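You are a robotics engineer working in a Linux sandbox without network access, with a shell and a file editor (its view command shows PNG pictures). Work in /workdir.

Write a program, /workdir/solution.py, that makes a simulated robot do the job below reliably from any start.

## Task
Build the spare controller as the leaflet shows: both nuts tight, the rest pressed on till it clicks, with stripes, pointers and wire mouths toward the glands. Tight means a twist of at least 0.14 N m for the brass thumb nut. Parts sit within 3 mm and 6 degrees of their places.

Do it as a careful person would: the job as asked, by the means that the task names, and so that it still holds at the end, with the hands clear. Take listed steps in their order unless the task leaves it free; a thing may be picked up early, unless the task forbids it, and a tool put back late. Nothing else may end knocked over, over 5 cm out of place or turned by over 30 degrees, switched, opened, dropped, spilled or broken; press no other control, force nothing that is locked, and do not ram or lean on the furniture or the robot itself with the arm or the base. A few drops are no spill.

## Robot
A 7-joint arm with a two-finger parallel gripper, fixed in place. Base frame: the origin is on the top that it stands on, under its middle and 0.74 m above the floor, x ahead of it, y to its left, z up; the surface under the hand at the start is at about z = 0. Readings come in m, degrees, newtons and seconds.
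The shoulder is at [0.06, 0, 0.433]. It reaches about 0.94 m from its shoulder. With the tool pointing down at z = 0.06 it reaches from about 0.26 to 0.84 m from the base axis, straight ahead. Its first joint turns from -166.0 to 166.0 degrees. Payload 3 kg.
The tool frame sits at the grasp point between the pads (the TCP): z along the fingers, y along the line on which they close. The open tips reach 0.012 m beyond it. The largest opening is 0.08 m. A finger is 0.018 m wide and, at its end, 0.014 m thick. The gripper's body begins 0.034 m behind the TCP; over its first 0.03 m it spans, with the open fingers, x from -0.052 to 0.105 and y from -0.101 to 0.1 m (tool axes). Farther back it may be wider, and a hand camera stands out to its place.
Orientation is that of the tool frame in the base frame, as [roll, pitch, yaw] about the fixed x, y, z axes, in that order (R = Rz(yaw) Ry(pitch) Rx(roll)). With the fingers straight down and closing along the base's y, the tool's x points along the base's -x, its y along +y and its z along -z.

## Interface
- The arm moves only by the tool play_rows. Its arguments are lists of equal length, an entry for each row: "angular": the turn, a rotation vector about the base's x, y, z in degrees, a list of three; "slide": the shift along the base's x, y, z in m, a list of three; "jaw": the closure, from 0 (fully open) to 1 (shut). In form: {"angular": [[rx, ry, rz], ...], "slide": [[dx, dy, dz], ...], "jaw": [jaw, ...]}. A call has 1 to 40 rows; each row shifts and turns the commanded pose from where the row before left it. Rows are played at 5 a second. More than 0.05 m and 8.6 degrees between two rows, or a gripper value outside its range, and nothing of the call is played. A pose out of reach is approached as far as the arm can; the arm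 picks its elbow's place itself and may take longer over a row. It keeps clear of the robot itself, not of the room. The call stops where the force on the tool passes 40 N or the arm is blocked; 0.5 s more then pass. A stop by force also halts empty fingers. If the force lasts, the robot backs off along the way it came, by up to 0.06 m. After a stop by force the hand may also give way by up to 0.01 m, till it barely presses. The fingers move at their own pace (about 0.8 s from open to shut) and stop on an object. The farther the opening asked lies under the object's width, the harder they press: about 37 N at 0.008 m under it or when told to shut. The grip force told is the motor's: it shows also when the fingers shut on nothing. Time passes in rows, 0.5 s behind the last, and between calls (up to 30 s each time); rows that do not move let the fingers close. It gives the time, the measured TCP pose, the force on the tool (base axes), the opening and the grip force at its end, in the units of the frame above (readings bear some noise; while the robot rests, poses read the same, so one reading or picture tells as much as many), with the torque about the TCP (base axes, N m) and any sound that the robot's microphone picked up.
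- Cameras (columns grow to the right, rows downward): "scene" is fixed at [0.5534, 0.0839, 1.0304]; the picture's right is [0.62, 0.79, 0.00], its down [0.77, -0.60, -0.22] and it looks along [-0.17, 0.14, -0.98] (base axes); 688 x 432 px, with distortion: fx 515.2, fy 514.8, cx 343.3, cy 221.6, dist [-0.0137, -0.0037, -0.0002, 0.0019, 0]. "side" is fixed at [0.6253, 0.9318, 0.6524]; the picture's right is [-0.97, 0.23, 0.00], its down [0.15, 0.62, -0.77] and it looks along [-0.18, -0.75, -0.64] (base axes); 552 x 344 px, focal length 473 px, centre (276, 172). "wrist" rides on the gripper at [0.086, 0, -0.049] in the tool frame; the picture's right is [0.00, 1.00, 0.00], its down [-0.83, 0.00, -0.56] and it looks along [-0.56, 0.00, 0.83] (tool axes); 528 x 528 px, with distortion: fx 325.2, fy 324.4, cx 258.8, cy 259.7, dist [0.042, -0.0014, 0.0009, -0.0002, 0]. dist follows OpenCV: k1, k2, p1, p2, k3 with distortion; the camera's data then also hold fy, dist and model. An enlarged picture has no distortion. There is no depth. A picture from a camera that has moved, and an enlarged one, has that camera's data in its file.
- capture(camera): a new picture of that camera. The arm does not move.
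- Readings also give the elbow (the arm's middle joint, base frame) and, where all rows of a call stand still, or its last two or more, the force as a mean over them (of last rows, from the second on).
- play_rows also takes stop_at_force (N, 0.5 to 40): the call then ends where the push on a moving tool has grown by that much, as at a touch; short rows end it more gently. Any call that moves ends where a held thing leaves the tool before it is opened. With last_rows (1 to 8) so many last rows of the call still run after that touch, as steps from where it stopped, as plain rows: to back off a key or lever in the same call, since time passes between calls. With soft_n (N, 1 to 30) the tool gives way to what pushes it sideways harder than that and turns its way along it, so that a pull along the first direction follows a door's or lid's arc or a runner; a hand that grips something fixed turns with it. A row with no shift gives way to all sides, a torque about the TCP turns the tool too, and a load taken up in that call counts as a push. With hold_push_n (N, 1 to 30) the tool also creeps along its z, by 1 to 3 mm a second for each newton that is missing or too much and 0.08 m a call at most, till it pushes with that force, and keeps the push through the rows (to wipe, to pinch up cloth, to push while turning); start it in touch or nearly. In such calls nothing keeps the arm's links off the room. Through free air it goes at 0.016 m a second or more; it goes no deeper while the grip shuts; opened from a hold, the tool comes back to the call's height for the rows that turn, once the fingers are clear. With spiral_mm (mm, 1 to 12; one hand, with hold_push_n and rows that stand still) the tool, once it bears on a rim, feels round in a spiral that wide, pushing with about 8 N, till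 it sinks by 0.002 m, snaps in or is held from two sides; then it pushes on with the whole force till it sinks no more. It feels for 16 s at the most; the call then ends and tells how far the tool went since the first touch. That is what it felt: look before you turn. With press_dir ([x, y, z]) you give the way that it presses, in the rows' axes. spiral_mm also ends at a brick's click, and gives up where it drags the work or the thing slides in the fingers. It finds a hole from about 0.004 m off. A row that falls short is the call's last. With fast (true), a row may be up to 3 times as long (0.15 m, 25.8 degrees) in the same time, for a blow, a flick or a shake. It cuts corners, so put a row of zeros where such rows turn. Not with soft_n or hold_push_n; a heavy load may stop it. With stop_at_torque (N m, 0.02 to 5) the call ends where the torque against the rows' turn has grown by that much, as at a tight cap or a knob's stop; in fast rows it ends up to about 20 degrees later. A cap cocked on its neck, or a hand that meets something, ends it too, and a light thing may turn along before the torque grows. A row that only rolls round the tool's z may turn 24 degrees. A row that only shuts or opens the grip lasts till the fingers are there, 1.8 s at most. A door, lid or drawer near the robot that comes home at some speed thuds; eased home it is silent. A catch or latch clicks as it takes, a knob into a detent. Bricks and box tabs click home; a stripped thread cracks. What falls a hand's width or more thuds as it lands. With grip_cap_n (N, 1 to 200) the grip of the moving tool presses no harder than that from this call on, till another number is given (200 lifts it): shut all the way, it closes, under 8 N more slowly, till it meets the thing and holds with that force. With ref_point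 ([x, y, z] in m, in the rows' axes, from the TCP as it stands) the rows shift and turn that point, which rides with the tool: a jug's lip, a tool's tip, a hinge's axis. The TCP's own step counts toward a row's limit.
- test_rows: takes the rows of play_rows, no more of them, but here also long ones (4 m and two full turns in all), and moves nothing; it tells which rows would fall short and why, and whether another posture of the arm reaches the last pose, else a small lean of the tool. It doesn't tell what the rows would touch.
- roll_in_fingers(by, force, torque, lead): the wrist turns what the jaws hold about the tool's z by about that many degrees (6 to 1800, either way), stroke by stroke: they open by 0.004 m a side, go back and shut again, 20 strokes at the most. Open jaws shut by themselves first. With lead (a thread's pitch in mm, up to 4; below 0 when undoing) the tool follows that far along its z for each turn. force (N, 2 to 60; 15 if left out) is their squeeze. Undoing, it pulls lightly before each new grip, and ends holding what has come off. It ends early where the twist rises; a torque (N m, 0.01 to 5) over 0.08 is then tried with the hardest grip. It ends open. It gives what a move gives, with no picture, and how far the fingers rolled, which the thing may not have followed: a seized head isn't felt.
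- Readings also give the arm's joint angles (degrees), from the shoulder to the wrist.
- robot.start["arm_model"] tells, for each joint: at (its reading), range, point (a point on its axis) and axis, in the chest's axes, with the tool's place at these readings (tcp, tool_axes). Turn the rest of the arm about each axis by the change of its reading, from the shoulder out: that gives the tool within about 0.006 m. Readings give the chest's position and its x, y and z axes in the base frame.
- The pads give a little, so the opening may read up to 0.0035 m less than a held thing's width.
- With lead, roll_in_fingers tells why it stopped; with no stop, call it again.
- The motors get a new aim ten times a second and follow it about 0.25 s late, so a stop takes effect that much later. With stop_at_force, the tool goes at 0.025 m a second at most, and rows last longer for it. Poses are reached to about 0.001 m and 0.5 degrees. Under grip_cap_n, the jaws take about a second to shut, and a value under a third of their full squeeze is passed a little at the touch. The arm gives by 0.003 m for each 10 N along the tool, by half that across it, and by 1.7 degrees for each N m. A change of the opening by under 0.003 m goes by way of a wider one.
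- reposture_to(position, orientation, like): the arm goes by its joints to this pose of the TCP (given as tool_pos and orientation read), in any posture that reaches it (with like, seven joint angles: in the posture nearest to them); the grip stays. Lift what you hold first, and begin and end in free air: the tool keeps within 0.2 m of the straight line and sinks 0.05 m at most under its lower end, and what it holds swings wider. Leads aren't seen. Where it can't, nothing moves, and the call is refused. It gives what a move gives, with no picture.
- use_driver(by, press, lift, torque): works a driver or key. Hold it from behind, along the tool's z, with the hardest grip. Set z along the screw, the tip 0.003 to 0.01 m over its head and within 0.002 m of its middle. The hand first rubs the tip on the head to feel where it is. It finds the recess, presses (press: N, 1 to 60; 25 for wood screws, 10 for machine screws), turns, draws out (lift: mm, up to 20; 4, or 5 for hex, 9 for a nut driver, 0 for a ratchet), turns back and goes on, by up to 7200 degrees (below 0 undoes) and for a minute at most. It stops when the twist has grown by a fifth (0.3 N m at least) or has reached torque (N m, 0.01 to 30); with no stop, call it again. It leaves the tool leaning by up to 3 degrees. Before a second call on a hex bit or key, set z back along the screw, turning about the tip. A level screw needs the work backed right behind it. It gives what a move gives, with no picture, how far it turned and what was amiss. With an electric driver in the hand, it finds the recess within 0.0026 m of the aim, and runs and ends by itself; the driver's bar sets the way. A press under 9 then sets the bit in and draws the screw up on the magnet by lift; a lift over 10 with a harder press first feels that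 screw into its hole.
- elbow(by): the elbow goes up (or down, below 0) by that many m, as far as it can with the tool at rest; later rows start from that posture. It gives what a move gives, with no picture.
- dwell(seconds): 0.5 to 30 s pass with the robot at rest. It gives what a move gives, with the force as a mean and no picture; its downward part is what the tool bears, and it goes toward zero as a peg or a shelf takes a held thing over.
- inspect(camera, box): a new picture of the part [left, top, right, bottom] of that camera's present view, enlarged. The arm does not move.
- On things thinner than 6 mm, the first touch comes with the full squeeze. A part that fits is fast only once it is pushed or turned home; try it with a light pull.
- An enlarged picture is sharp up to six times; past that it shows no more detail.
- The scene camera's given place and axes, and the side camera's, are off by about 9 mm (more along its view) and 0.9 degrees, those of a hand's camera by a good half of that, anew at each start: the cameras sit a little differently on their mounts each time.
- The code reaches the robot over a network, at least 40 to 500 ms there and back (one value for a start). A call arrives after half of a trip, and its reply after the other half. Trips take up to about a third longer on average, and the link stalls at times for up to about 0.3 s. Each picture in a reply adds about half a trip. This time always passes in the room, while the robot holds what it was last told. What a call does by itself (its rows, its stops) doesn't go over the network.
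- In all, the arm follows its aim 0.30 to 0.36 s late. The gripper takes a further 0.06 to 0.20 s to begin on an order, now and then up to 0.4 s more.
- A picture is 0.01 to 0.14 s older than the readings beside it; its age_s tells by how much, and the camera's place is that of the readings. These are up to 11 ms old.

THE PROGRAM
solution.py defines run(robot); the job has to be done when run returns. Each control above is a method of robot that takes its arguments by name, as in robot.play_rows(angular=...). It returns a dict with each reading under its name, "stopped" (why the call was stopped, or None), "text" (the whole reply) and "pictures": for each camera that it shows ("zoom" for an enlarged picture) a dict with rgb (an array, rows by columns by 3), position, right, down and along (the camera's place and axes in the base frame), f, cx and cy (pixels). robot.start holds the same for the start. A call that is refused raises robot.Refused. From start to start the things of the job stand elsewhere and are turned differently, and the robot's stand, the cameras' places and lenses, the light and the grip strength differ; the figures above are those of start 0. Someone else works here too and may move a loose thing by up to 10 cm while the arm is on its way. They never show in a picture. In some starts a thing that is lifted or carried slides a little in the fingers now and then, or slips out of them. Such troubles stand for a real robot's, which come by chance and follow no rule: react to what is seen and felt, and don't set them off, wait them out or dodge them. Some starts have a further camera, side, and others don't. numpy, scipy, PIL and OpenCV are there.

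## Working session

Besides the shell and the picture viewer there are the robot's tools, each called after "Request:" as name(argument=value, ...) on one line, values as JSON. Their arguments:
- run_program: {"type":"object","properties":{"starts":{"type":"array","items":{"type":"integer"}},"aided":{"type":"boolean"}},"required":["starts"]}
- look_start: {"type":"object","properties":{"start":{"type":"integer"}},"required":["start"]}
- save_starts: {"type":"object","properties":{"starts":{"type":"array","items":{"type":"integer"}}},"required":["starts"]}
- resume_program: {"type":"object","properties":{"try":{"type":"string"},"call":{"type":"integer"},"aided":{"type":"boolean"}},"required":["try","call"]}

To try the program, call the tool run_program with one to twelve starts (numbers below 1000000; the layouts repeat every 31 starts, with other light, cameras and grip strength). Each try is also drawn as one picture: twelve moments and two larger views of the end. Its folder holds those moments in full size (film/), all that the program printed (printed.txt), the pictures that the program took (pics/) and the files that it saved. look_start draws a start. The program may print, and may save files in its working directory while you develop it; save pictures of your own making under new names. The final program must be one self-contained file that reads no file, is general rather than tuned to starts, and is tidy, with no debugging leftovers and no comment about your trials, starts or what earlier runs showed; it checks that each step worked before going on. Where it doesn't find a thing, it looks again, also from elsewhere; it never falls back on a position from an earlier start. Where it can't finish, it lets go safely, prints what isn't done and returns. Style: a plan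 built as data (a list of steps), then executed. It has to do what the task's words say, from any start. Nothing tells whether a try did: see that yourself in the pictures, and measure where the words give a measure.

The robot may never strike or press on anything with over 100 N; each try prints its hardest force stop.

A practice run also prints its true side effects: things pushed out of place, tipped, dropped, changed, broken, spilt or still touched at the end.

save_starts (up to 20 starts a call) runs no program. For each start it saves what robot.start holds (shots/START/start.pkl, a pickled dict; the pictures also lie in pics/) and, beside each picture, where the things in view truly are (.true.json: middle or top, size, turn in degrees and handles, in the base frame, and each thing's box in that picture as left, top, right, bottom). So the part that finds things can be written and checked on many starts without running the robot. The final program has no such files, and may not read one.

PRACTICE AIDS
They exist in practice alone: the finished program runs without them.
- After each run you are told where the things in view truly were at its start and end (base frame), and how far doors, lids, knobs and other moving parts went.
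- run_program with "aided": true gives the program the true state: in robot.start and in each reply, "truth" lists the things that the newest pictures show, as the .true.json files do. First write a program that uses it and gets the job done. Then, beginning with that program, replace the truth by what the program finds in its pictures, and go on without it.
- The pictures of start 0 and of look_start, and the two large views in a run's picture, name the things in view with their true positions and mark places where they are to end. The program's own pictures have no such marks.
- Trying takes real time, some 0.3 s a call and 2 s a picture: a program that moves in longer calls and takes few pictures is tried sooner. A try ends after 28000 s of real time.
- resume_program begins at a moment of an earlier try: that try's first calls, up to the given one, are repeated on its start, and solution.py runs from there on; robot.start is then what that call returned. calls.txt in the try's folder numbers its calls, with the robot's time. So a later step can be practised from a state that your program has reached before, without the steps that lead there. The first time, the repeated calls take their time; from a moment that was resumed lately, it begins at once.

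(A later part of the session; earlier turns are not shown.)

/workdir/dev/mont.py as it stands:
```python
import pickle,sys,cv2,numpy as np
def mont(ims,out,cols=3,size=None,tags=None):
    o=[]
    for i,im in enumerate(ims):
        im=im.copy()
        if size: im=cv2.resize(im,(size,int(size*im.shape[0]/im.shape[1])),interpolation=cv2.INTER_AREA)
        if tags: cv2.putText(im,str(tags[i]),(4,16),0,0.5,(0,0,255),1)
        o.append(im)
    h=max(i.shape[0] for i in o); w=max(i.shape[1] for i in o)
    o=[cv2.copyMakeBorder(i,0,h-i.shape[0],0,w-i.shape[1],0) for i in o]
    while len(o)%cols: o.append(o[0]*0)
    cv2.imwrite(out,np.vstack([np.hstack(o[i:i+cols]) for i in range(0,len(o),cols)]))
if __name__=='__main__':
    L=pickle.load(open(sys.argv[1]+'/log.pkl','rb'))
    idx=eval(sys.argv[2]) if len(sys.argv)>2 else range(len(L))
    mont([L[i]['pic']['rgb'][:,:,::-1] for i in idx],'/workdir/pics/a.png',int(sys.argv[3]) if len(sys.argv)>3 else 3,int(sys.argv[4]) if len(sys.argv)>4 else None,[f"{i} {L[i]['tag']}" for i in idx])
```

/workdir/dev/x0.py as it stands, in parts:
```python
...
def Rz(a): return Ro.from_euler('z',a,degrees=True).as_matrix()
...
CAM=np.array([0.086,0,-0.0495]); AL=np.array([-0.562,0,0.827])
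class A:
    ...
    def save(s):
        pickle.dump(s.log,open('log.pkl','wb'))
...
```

Request:
run_program(starts=[0])

```text
start 0: the program ran to its end; ended at 56 s after 45 calls; force stops 0; side effects: none; picture: runs/007_start0/film.png
truly, at the start (base frame, m): circuit board middle [0.531, 0.401, 0.013], turned -143.0 degrees; capacitor middle [0.373, -0.146, 0.011], turned 50.0 degrees; capacitor middle [0.348, 0.112, 0.011], turned 8.0 degrees; relay middle [0.405, 0.19, 0.009], turned -177.0 degrees; blade fuse middle [0.279, 0.218, 0.004], turned 96.0 degrees; two-way terminal plug middle [0.251, 0.062, 0.012], turned 76.0 degrees; three-way terminal plug middle [0.554, 0.211, 0.02], turned 6.0 degrees; four-way terminal plug middle [0.457, -0.082, 0.012], turned 66.0 degrees; control knob middle [0.421, 0.335, 0.009], turned -123.0 degrees; control knob middle [0.652, 0.17, 0.009], turned 37.0 degrees; brass thumb nut middle [0.445, 0.286, 0.01], turned 143.0 degrees; brass thumb nut middle [0.708, 0.276, 0.01], turned -28.0 degrees; leaflet middle [0.711, 0.016, 0.133], turned -134.0 degrees; long parts holder middle [0.35, 0.046, 0.007], turned -135.0 degrees; short parts holder middle [0.424, 0.0, 0.007], turned -135.0 degrees
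truly, at the end (base frame, m): circuit board middle [0.531, 0.401, 0.013], turned -143.0 degrees; capacitor middle [0.373, -0.146, 0.011], turned 50.0 degrees; capacitor middle [0.348, 0.112, 0.011], turned 8.0 degrees; relay middle [0.405, 0.19, 0.009], turned -177.0 degrees; blade fuse middle [0.279, 0.218, 0.004], turned 96.0 degrees; two-way terminal plug middle [0.251, 0.062, 0.012], turned 76.0 degrees; three-way terminal plug middle [0.554, 0.211, 0.02], turned 6.0 degrees; four-way terminal plug middle [0.457, -0.082, 0.012], turned 66.0 degrees; control knob middle [0.421, 0.335, 0.009], turned -123.0 degrees; control knob middle [0.652, 0.17, 0.009], turned 37.0 degrees; brass thumb nut middle [0.445, 0.286, 0.01], turned 143.0 degrees; brass thumb nut middle [0.708, 0.276, 0.01], turned -28.0 degrees; long parts holder middle [0.35, 0.046, 0.007], turned -135.0 degrees; short parts holder middle [0.424, 0.0, 0.007], turned -135.0 degrees
rdc (528, 528, 3) 0.81
go [ 39.  33.  -0. 114.  -6.  36. -37.] [ 38.  34.   1. 114.  -6.  36. -36.] [-0.0991  0.167  -0.3733] None fk [ 0.8935 -0.4949  0.4946] 1.6 15.1
pic board (528, 528, 3) 1.2
pic boardc (528, 528, 3) 0.89
go [  37.   40.   -0.  103.    0.   37. -133.] [  38.   40.   -1.  103.    1.   37. -134.] [ 0.2626 -0.0121  0.22  ] None fk [ 0.785  -0.1309  0.6051] 1.8 18.7
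pic board (528, 528, 3) 1.62
pic boardc (528, 528, 3) 0.84
go [ 29.  38.  -0.  96.  -9.  79. -12.] [ 29.  38.   0.  96.  -9.  79. -12.] [-0.2557  0.0443 -0.0386] None fk [-0.4007 -0.2384 -0.6008] 2.1 22.9
pic case (528, 528, 3) 1.22
go [ 24.  18.   0. 131.  23.  39.  51.] [ 26.  18.  -2. 131.  24.  39.  50.] [ 0.2205 -0.0205 -0.1258] None fk [ 0.4136 -0.4321  0.3159] 1.4 25.6
pic case (528, 528, 3) 1.45
go [ 27.  11.  -0. 147.  -0.  22.  17.] [ 28.  10.  -1. 147.   1.  22.  16.] [-0.1241 -0.2085  0.04  ] None fk [-0.2062 -0.5046 -0.1466] 1.0 27.6
pic case (528, 528, 3) 1.24
go [ 17.  17.  -0. 137.  -0.  26. -83.] [ 15.  17.   2. 137.  -1.  27. -83.] [0.2085 0.0759 0.14  ] None fk [-0.6707 -0.1115 -0.6162] 1.7 31.2
pic case (528, 528, 3) 1.48
go [ 15.  14.  -0. 142. -20.  56. -14.] [ 16.  14.  -0. 142. -19.  56. -14.] [ 0.1953 -0.0047 -0.541 ] None fk [-0.7065 -0.3688 -0.3479] 1.5 34.1
pic holders (528, 528, 3) 1.18
go [  5.  -0.  -0. 163.  24.  29.  27.] [  9.  -0.  -4. 163.  24.  29.  27.] [ 0.0705 -0.3705  0.3598] None fk [ 0.0893 -0.5433 -0.238 ] 1.1 36.3
pic holders (528, 528, 3) 1.43
go [  5.  -5.   0. 171.   2.  16.   4.] [  8.  -5.  -3. 174.   1.  16.   4.] [0.3652 0.1    0.2701] None fk [ 0.0324 -0.4567  0.1881] 0.9 38.1
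pic holders (528, 528, 3) 1.2
go [ -6.  -1.  -0. 169. -22.  13. -59.] [  4.  -1. -10. 170. -24.  13. -59.] [-0.0327 -0.584   0.2701] None fk [ 0.2476 -0.4186  0.2571] 1.3 40.8
pic holders (528, 528, 3) 1.19
go [ 46.  23.  -0. 126.  -0.  32.  46.] [ 44.  23.   2. 126.  -1.  32.  47.] [-0.1  0.  -0.1] None fk [-0.0824  0.2902 -0.0981] 1.8 44.6
mv 1 err [ 0.1 -0.3 -0.1] [ 0.  -0.   0.1] None [] 1.62 F [0.5, 0.7, 0.1] w 0.08
pic fing (528, 528, 3) 1.14
mv 1 err [0. 0. 0.] [0. 0. 0.] None [] 1.34 F [0.7, -0.4, 0.2] w 0.04
pic fing (528, 528, 3) 1.39
mv 1 err [-0.1  0.   0. ] [0. 0. 0.] None [] 1.29 F [-0.3, 0.3, 1.0] w 0.0203
pic fing (528, 528, 3) 1.62
mv 1 err [0.1 0.  0.1] [0. 0. 0.] None [] 1.48 F [-0.2, -0.3, 0.3] w 0.0
pic fing (528, 528, 3) 1.25
mv 1 err [ 0.   0.  -0.1] [0. 0. 0.] None [] 1.44 F [0.6, 0.4, 0.4] w 0.0201
pic fingz (528, 528, 3) 1.21
```

```bash
cd /workdir; cat > dev/ba.py <<'E'
import sys; sys.path.insert(0,'/workdir/dev')
from x0 import *
from mont import mont
from scipy.optimize import least_squares
L=pickle.load(open('runs/007_start0/log.pkl','rb'))
def camRt(p): return np.stack([p['right'],p['down'],p['along']],1),p['position']
def proj(p,R,t,X):
    c=(X-t)@R; return c[...,:2]/c[...,2:]*p['f']+[p['cx'],p['cy']]
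def ortho(p,R,t,c,yaw,half,res,z):
    xs=np.arange(-half[0],half[0],res); ys=np.arange(half[1],-half[1],-res)
    g=np.stack(np.meshgrid(xs,ys),-1); X=np.concatenate([g,np.zeros(g.shape[:2]+(1,))],-1)@Rz(yaw).T+[c[0],c[1],z]
    uv=proj(p,R,t,X).astype(np.float32)
    return cv2.remap(p['rgb'],uv[...,0],uv[...,1],cv2.INTER_CUBIC),uv
if __name__=='__main__':
    V=[l for l in L if l['tag']=='board']
    sift=cv2.SIFT_create(contrastThreshold=0.02); F=[]
    for l in V:
        o,uv=ortho(l['pic'],*camRt(l['pic']),[.531,.401],-143,(.095,.065),.0003,0.002)
        k,d=sift.detectAndCompute(cv2.cvtColor(o,cv2.COLOR_RGB2GRAY),None)
        xy=np.array([q.pt for q in k],np.float32)
        F.append((xy,d,np.stack([cv2.remap(uv[...,i].copy(),xy[:,:1].copy(),xy[:,1:].copy(),1)[:,0] for i in (0,1)],1)))
    M=[]
    for i in range(len(V)):
        for j in range(i):
            m=[a for a,b in cv2.BFMatcher().knnMatch(F[i][1],F[j][1],2) if a.distance<0.8*b.distance]
            A_=np.array([a.queryIdx for a in m]);B=np.array([a.trainIdx for a in m])
            H,inl=cv2.findHomography(F[i][0][A_],F[j][0][B],cv2.RANSAC,1.2); inl=inl[:,0]>0
            print(i,j,len(m),inl.sum(),end=' | ')
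            M.append((i,j,F[i][2][A_[inl]],F[j][2][B[inl]]))
    def cams(x,mode,per=None):
        out=[]
        for n,l in enumerate(V):
            R,t=camRt(l['pic'])
            if mode=='tool':
                R=l['R']@np.array([[0,1,0],[-.827,0,-.562],[-.562,0,.827]]).T; R=Ro.from_matrix(R).as_matrix(); t=l['p']+l['R']@CAM
            if mode=='mix': t=l['p']+R@np.array([[0,1,0],[-.827,0,-.562],[-.562,0,.827]])@CAM
            t=t+R@x[:3]; R=R@Ro.from_rotvec(x[3:6]).as_matrix()
            if per is not None: t=t+per[n,:3]; R=Ro.from_rotvec(per[n,3:]).as_matrix()@R
            out.append((R,t))
        return out
    def hit(p,R,t,uv,z):
        d=np.c_[(uv-[p['cx'],p['cy']])/p['f'],np.ones(len(uv))]@R.T
        return (t+d*((z-t[2])/d[:,2:]))[:,:2]
    def res(x,mode):
        C=cams(x,mode)
        return np.concatenate([(hit(V[i]['pic'],*C[i],a,x[6])-hit(V[j]['pic'],*C[j],b,x[6])).ravel() for i,j,a,b in M])*1000
    print()
    for mode in ('cam','tool','mix'):
        s=least_squares(res,np.zeros(7),args=(mode,),loss='soft_l1',f_scale=.3)
        print(mode,s.x[:3]*1000,np.degrees(s.x[3:6]),s.x[6]*1000,np.std(s.fun),np.sqrt(np.diag(np.linalg.inv(s.jac.T@s.jac)))*1000)
        if mode=='cam': np.save('dev/mount0.npy',s.x)
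E
python3 dev/ba.py; python3 dev/mont.py runs/007_start0 "[0,1,2,4,21,23,24,11]" 4 400
```

```text
1 0 888 661 | 2 0 402 191 | 2 1 364 183 | 3 0 274 115 | 3 1 297 141 | 3 2 267 99 | 4 0 287 126 | 4 1 290 127 | 4 2 306 118 | 4 3 256 121 | 5 0 245 102 | 5 1 269 107 | 5 2 255 81 | 5 3 193 64 | 5 4 235 73 | 
cam [ 1.7664 -0.0235 43.4478] [-0.4231  0.0274 -1.0839] 3.5631425003277912 0.12481554579608393 [0.3993 0.2907 9.4199 1.4456 1.9523 4.2198 0.1708]
tool [ 1.7038 -0.5168 31.1489] [-0.4369  0.075  -0.877 ] 2.26606022970522 0.11399304332015636 [0.3948 0.2758 9.3478 1.2866 1.7945 3.8358 0.1709]
mix [ 1.5799 -0.6894 18.2268] [-0.4594  0.1206 -1.0368] 2.2446593933897128 0.12987174557654962 [0.399  0.2764 9.4219 1.2181 1.7177 3.596  0.1706]
```

View /workdir/pics/a.png

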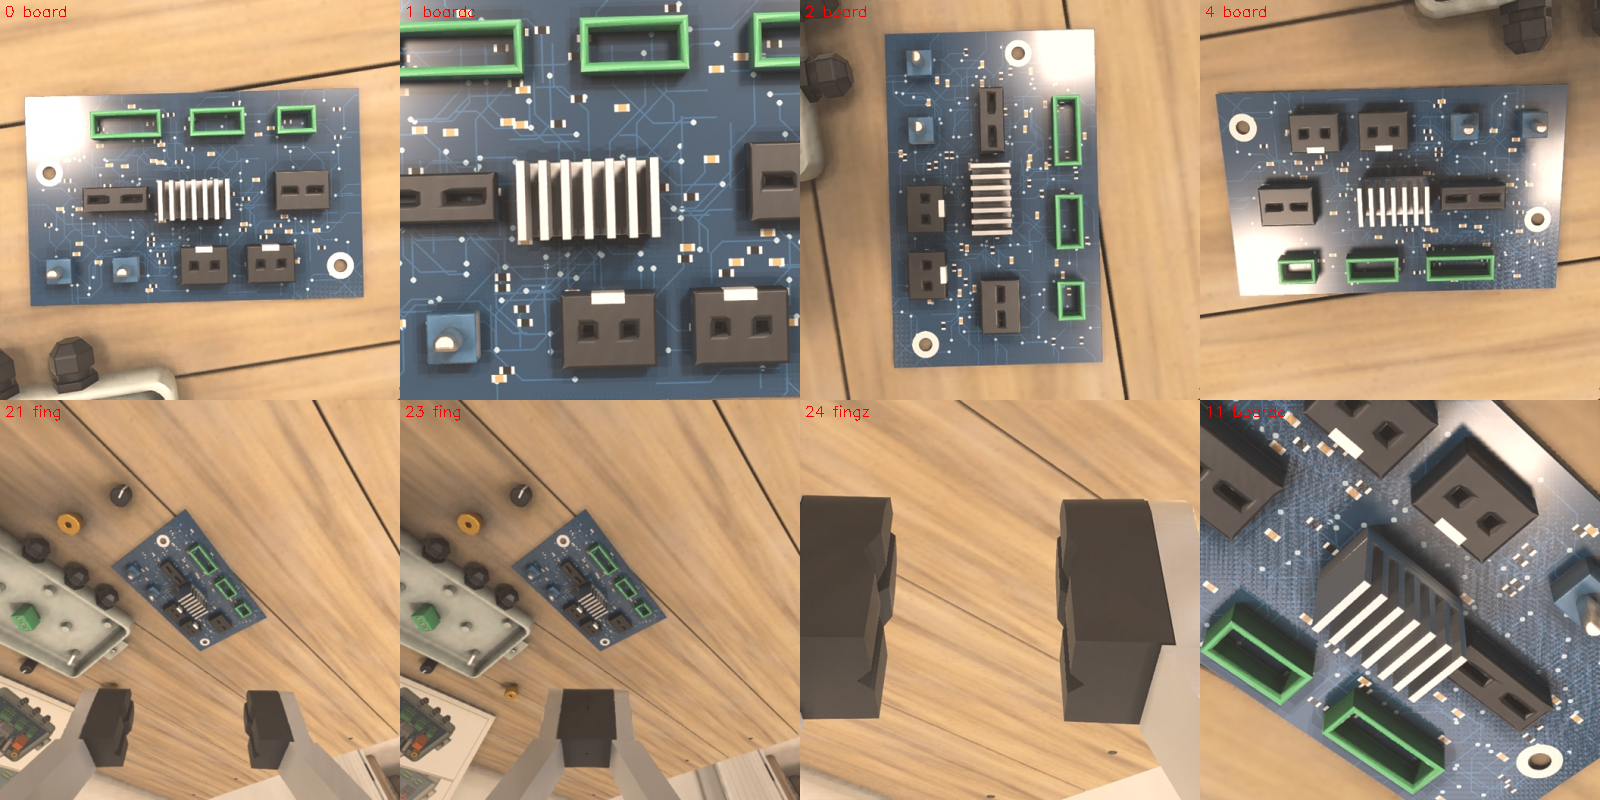

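```bash
cd /workdir; cat > dev/ba.py <<'E'
import sys; sys.path.insert(0,'/workdir/dev')
from x0 import *
from mont import mont
from scipy.optimize import least_squares
def load(r): return pickle.load(open(f'/workdir/runs/{r}/log.pkl','rb'))
L=load('007_start0'); L5=load('005_start0'); L6=load('006_start0')
def camRt(p): return np.stack([p['right'],p['down'],p['along']],1),p['position']
def K(p): return np.array([[p['f'],0,p['cx']],[0,p.get('fy',p['f']),p['cy']],[0,0,1]])
def proj(p,R,t,X):
    c=(X-t)@R; x,y=c[...,0]/c[...,2],c[...,1]/c[...,2]
    k1,k2,p1,p2,k3=p.get('dist',np.zeros(5)); r=x*x+y*y; g=1+k1*r+k2*r*r
    return np.stack([(x*g+2*p1*x*y+p2*(r+2*x*x))*p['f']+p['cx'],(y*g+p1*(r+2*y*y)+2*p2*x*y)*p.get('fy',p['f'])+p['cy']],-1)
def ortho(p,R,t,c,yaw,half,res,z):
    xs=np.arange(-half[0],half[0],res); ys=np.arange(half[1],-half[1],-res)
    g=np.stack(np.meshgrid(xs,ys),-1); X=np.concatenate([g,np.zeros(g.shape[:2]+(1,))],-1)@Rz(yaw).T+[c[0],c[1],z]
    uv=proj(p,R,t,X).astype(np.float32)
    return cv2.remap(p['rgb'],uv[...,0],uv[...,1],cv2.INTER_CUBIC),uv
def norm(p,uv): return cv2.undistortPoints(uv.reshape(-1,1,2).astype(float),K(p),p.get('dist',np.zeros(5))).reshape(-1,2)
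if __name__=='__main__':
    V=[l for l in L if l['tag']=='board']+[L[20],L5[0],L5[1],L5[2],L6[11]]
    sift=cv2.SIFT_create(contrastThreshold=0.02); F=[]
    for l in V:
        o,uv=ortho(l['pic'],*camRt(l['pic']),[.531,.401],-143,(.085,.055),.0003,0.002)
        k,d=sift.detectAndCompute(cv2.cvtColor(o,cv2.COLOR_RGB2GRAY),None)
        xy=np.array([q.pt for q in k],np.float32)
        F.append((xy,d,norm(l['pic'],np.stack([cv2.remap(uv[...,i].copy(),xy[:,:1].copy(),xy[:,1:].copy(),1)[:,0] for i in (0,1)],1))))
    M=[]
    for i in range(len(V)):
        for j in range(i):
            m=[a for a,b in cv2.BFMatcher().knnMatch(F[i][1],F[j][1],2) if a.distance<0.8*b.distance]
            if len(m)<20: continue
            A_=np.array([a.queryIdx for a in m]);B=np.array([a.trainIdx for a in m])
            H,inl=cv2.findHomography(F[i][0][A_],F[j][0][B],cv2.RANSAC,1.2); inl=inl[:,0]>0
            if inl.sum()>15: M.append((i,j,F[i][2][A_[inl]][:80],F[j][2][B[inl]][:80]))
    print([(i,j,len(a)) for i,j,a,b in M if i>5])
    N=np.array([[0,1,0],[-.827,0,-.562],[-.562,0,.827]])
    def cams(x,mode):
        out=[]
        for n,l in enumerate(V):
            R,t=camRt(l['pic'])
            if mode=='tool':
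                R=Ro.from_matrix(l['R']@N.T).as_matrix(); t=l['p']+l['R']@CAM
            if mode=='mix': t=l['p']+R@N@CAM
            t=t+R@x[:3]; R=R@Ro.from_rotvec(x[3:6]).as_matrix()
            if len(x)>7: t=t+x[7+3*n:10+3*n]
            out.append((R,t))
        return out
    def hit(R,t,uv,z):
        d=np.c_[uv,np.ones(len(uv))]@R.T
        return (t+d*((z-t[2])/d[:,2:]))[:,:2]
    def res(x,mode):
        C=cams(x,mode)
        return np.concatenate([(hit(*C[i],a,x[6])-hit(*C[j],b,x[6])).ravel() for i,j,a,b in M]+[x[7:]*2])*1000
    for mode in ('cam','tool','mix'):
        s=least_squares(res,np.zeros(7),args=(mode,),loss='soft_l1',f_scale=.3)
        print(mode,s.x[:3]*1000,np.degrees(s.x[3:6]),s.x[6]*1000,np.std(s.fun))
        s=least_squares(res,np.r_[s.x,np.zeros(3*len(V))],args=(mode,),loss='soft_l1',f_scale=.3)
        print('  ',s.x[:3]*1000,np.degrees(s.x[3:6]),s.x[6]*1000,np.std(s.fun),np.std(s.x[7:])*1000)
        if mode=='cam': np.save('dev/mount0.npy',s.x[:7])
    for l in V:
        R,t=camRt(l['pic']); print((l['R'].T@(t-l['p'])-CAM)*1000,Ro.from_matrix(l['R'].T@R@N).as_rotvec(degrees=True))
E
python3 dev/ba.py
```

```text
[(6, 3, 26), (6, 4, 16), (7, 0, 80), (7, 1, 80), (7, 2, 61), (7, 3, 64), (7, 4, 58), (7, 5, 39), (7, 6, 35), (8, 0, 80), (8, 1, 80), (8, 2, 80), (8, 3, 80), (8, 4, 80), (8, 5, 80), (8, 6, 18), (8, 7, 80), (9, 0, 80), (9, 1, 80), (9, 2, 72), (9, 3, 80), (9, 4, 73), (9, 5, 42), (9, 7, 80), (9, 8, 80), (10, 0, 63), (10, 1, 68), (10, 2, 54), (10, 3, 80), (10, 4, 44), (10, 5, 32), (10, 7, 44), (10, 8, 80), (10, 9, 58)]
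cam [ 2.0474 -0.3462 11.8163] [-0.4698  0.0288 -1.002 ] 2.806306966339149 4.563050729035039
   [  0.1863   0.2942 238.6726] [ 1.3746 -4.1522 -1.973 ] 6.203543342759632 2.5353598109885755 18.0133945763371
tool [ 2.1305 -1.4017 12.7594] [-0.6452 -0.0041 -1.1087] 2.171373796192917 4.56380260282631
   [  0.1171  -0.1416 239.5196] [ 1.8345 -4.2481 -2.0028] 5.067369758292738 2.526122685467195 17.951111592846168
mix [ 2.1097 -1.4732 13.3456] [-0.6348 -0.0076 -1.0462] 2.0940082082153046 4.556522902565711
   [  0.1015  -0.2372 239.5125] [ 2.0137 -4.9698 -1.6035] 5.051717063720422 2.5258450427027337 17.947777526746012
[ 0.8026 -0.4895  0.1867] [-0.0368 -0.0582  0.0186]
[0.8789 0.1447 0.0893] [ 0.009   0.0113 -0.0136]
[0.2109 0.4923 0.1197] [ 0.0075 -0.025   0.0199]
[ 0.4063 -0.3664  0.1006] [-0.0089 -0.0321 -0.0127]
[0.411  0.4143 0.1011] [-0.0259 -0.0335  0.0408]
[-0.376   0.1336 -0.3   ] [-0.0377 -0.0632  0.0639]
[ 0.5    -0.3133 -0.2006] [-0.016  -0.0047 -0.0328]
[ 0.8855 -0.0425  0.444 ] [ 0.0031 -0.031  -0.0534]
[ 0.9114 -0.1409  0.6667] [-0.0223 -0.0393 -0.0536]
[0.5114 0.173  0.1008] [ 0.0029  0.0194 -0.0074]
[ 0.2084 -0.6722 -0.381 ] [ 0.0593  0.0142 -0.0697]
```

```bash
cd /workdir; python3 - <<'E'
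import re
s=open('dev/ba.py').read()
s=s.replace("    for mode in ('cam','tool','mix'):\n        s=least","""    x=np.array([2e-3,0,5e-3,-.008,0,-.018,.002]); C=cams(x,'cam'); M2=[]
    for i,j,a,b in M:
        e=np.linalg.norm(hit(*C[i],a,x[6])-hit(*C[j],b,x[6]),axis=1)*1000
        if np.median(e)<1.5: M2.append((i,j,a[e<2],b[e<2]))
        else: print('drop',i,j,np.median(e))
    M=M2
    for mode in ('cam','tool','mix'):\n        s=least""").replace("    for l in V:\n        R,t=camRt(l['pic']); print","    for l in V[:0]:\n        R,t=camRt(l['pic']); print")
s=s.replace("[x[7:]*2])*1000","[x[7:]*2])*1000*.24/(.24-x[2])").replace("np.std(s.x[7:])*1000)","np.std(s.x[7:])*1000,(s.x[7:].reshape(-1,3)*1000).round(2).tolist())")
open('dev/ba.py','w').write(s)
E
python3 dev/ba.py | tail -n +2
```

```text
drop 5 3 2.107511752570392
drop 7 5 1.52674078735274
drop 8 5 1.6941581998226563
drop 8 6 68.07618217061793
drop 9 5 1.5959071267395655
drop 10 2 1.9568305063379978
drop 10 4 1.8362559493220074
drop 10 5 2.5481024251249003
cam [ 2.0518 -0.2682 11.2972] [-0.4545  0.0306 -0.9617] 2.7755334297276715 0.1753920626787059
   [ 2.0856 -0.1332 10.8662] [-0.4269  0.0215 -0.8416] 2.8265749025068736 0.09612263285845182 0.11516810859333242 [[-0.01, -0.03, -0.11], [-0.01, -0.03, -0.05], [-0.06, -0.06, 0.14], [-0.11, 0.18, 0.09], [0.07, 0.05, 0.04], [0.1, 0.09, -0.36], [-0.01, 0.28, 0.06], [0.08, -0.03, -0.02], [-0.03, -0.17, -0.07], [-0.1, 0.0, 0.07], [0.08, -0.19, 0.01]]
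tool [ 2.1822 -1.3231 12.0946] [-0.6238 -0.0071 -1.1068] 2.1438273117729585 0.21576056003568406
   [ 1.8464 -0.4757 12.0642] [-0.4225  0.0739 -0.9874] 2.217021707466851 0.10024282072179466 0.14094593975810132 [[0.1, -0.04, -0.03], [0.03, -0.07, 0.12], [0.03, -0.12, -0.03], [0.17, 0.04, 0.04], [0.11, 0.03, -0.07], [-0.03, 0.13, 0.06], [0.17, 0.19, 0.11], [-0.05, 0.18, -0.12], [-0.23, 0.04, -0.35], [-0.22, -0.17, 0.0], [-0.2, -0.33, 0.07]]
mix [ 2.1339 -1.4037 12.7434] [-0.6186 -0.0058 -1.0435] 2.071074846252389 0.20552245472778324
   [ 2.0171 -0.6028 11.9568] [-0.4313  0.0202 -0.84  ] 2.1607291071197845 0.09684709884684894 0.13204503221735941 [[0.02, -0.0, -0.01], [0.08, 0.03, 0.11], [-0.06, -0.18, -0.0], [0.14, 0.03, 0.01], [0.1, -0.0, -0.04], [0.02, 0.14, -0.04], [0.18, 0.18, 0.12], [-0.06, 0.16, -0.14], [-0.24, -0.05, -0.39], [-0.13, -0.12, 0.04], [-0.1, -0.26, 0.13]]
```

```bash
cd /workdir; cat > dev/o1.py <<'E'
from ba import *
x=np.load('dev/mount0.npy')
def C(p):
    R,t=camRt(p); return R@Ro.from_rotvec(x[3:6]).as_matrix(), t+R@x[:3]
def grid(o,half,res,st=10):
    o=o[:,:,::-1].copy()
    for v in np.arange(-200,201,st):
        u=int(round((v/1000+half[0])/res)); w=int(round((half[1]-v/1000)/res))
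        cv2.line(o,(u,0),(u,6),(0,0,255)); cv2.putText(o,str(v),(u-10,18),0,.35,(0,0,255))
        cv2.line(o,(0,w),(6,w),(0,0,255)); cv2.putText(o,str(v),(8,w+4),0,.35,(0,0,255))
        for v2 in np.arange(-200,201,st): cv2.circle(o,(u,int(round((half[1]-v2/1000)/res))),1,(0,0,255),-1)
    return o
if __name__=='__main__':
    p=L[0]['pic']; a=grid(ortho(p,*C(p),[.531,.401],-143,(.1,.06),.00025,.010)[0],(.1,.06),.00025)
    p=L[12]['pic']; b=grid(ortho(p,*C(p),[.530,.216],-135,(.13,.095),.0003,.02)[0],(.13,.095),.0003)
    p=L[16]['pic']; c=grid(ortho(p,*C(p),[.350,.046],-135,(.11,.12),.0003,.014)[0],(.11,.12),.0003)
    mont([a,b,c[:520]],'pics/a.png',2)
E
PYTHONPATH=dev python3 dev/o1.py
```

```text
Traceback (most recent call last):
  File "/workdir/dev/o1.py", line 1, in <module>
    from ba import *
  File "/workdir/dev/ba.py", line 2, in <module>
    from x0 import *
  File "/workdir/dev/x0.py", line 1, in <module>
    import numpy as np, cv2, json, pickle, time
ModuleNotFoundError: No module named 'cv2'
```

View /workdir/pics/a.png

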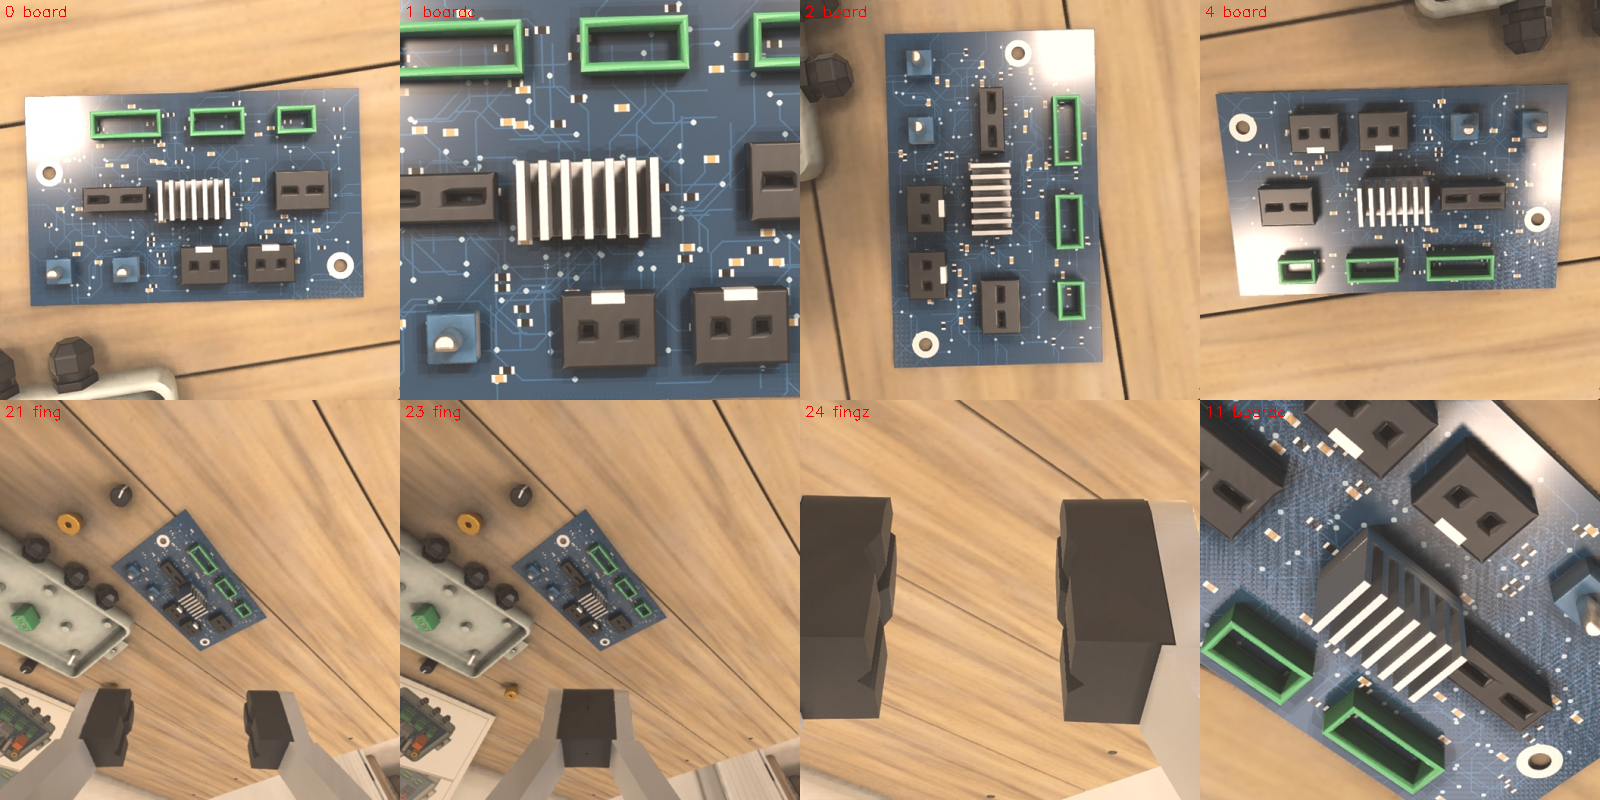

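```bash
cd /workdir; python3 dev/o1.py
```

```text
(no output)
```

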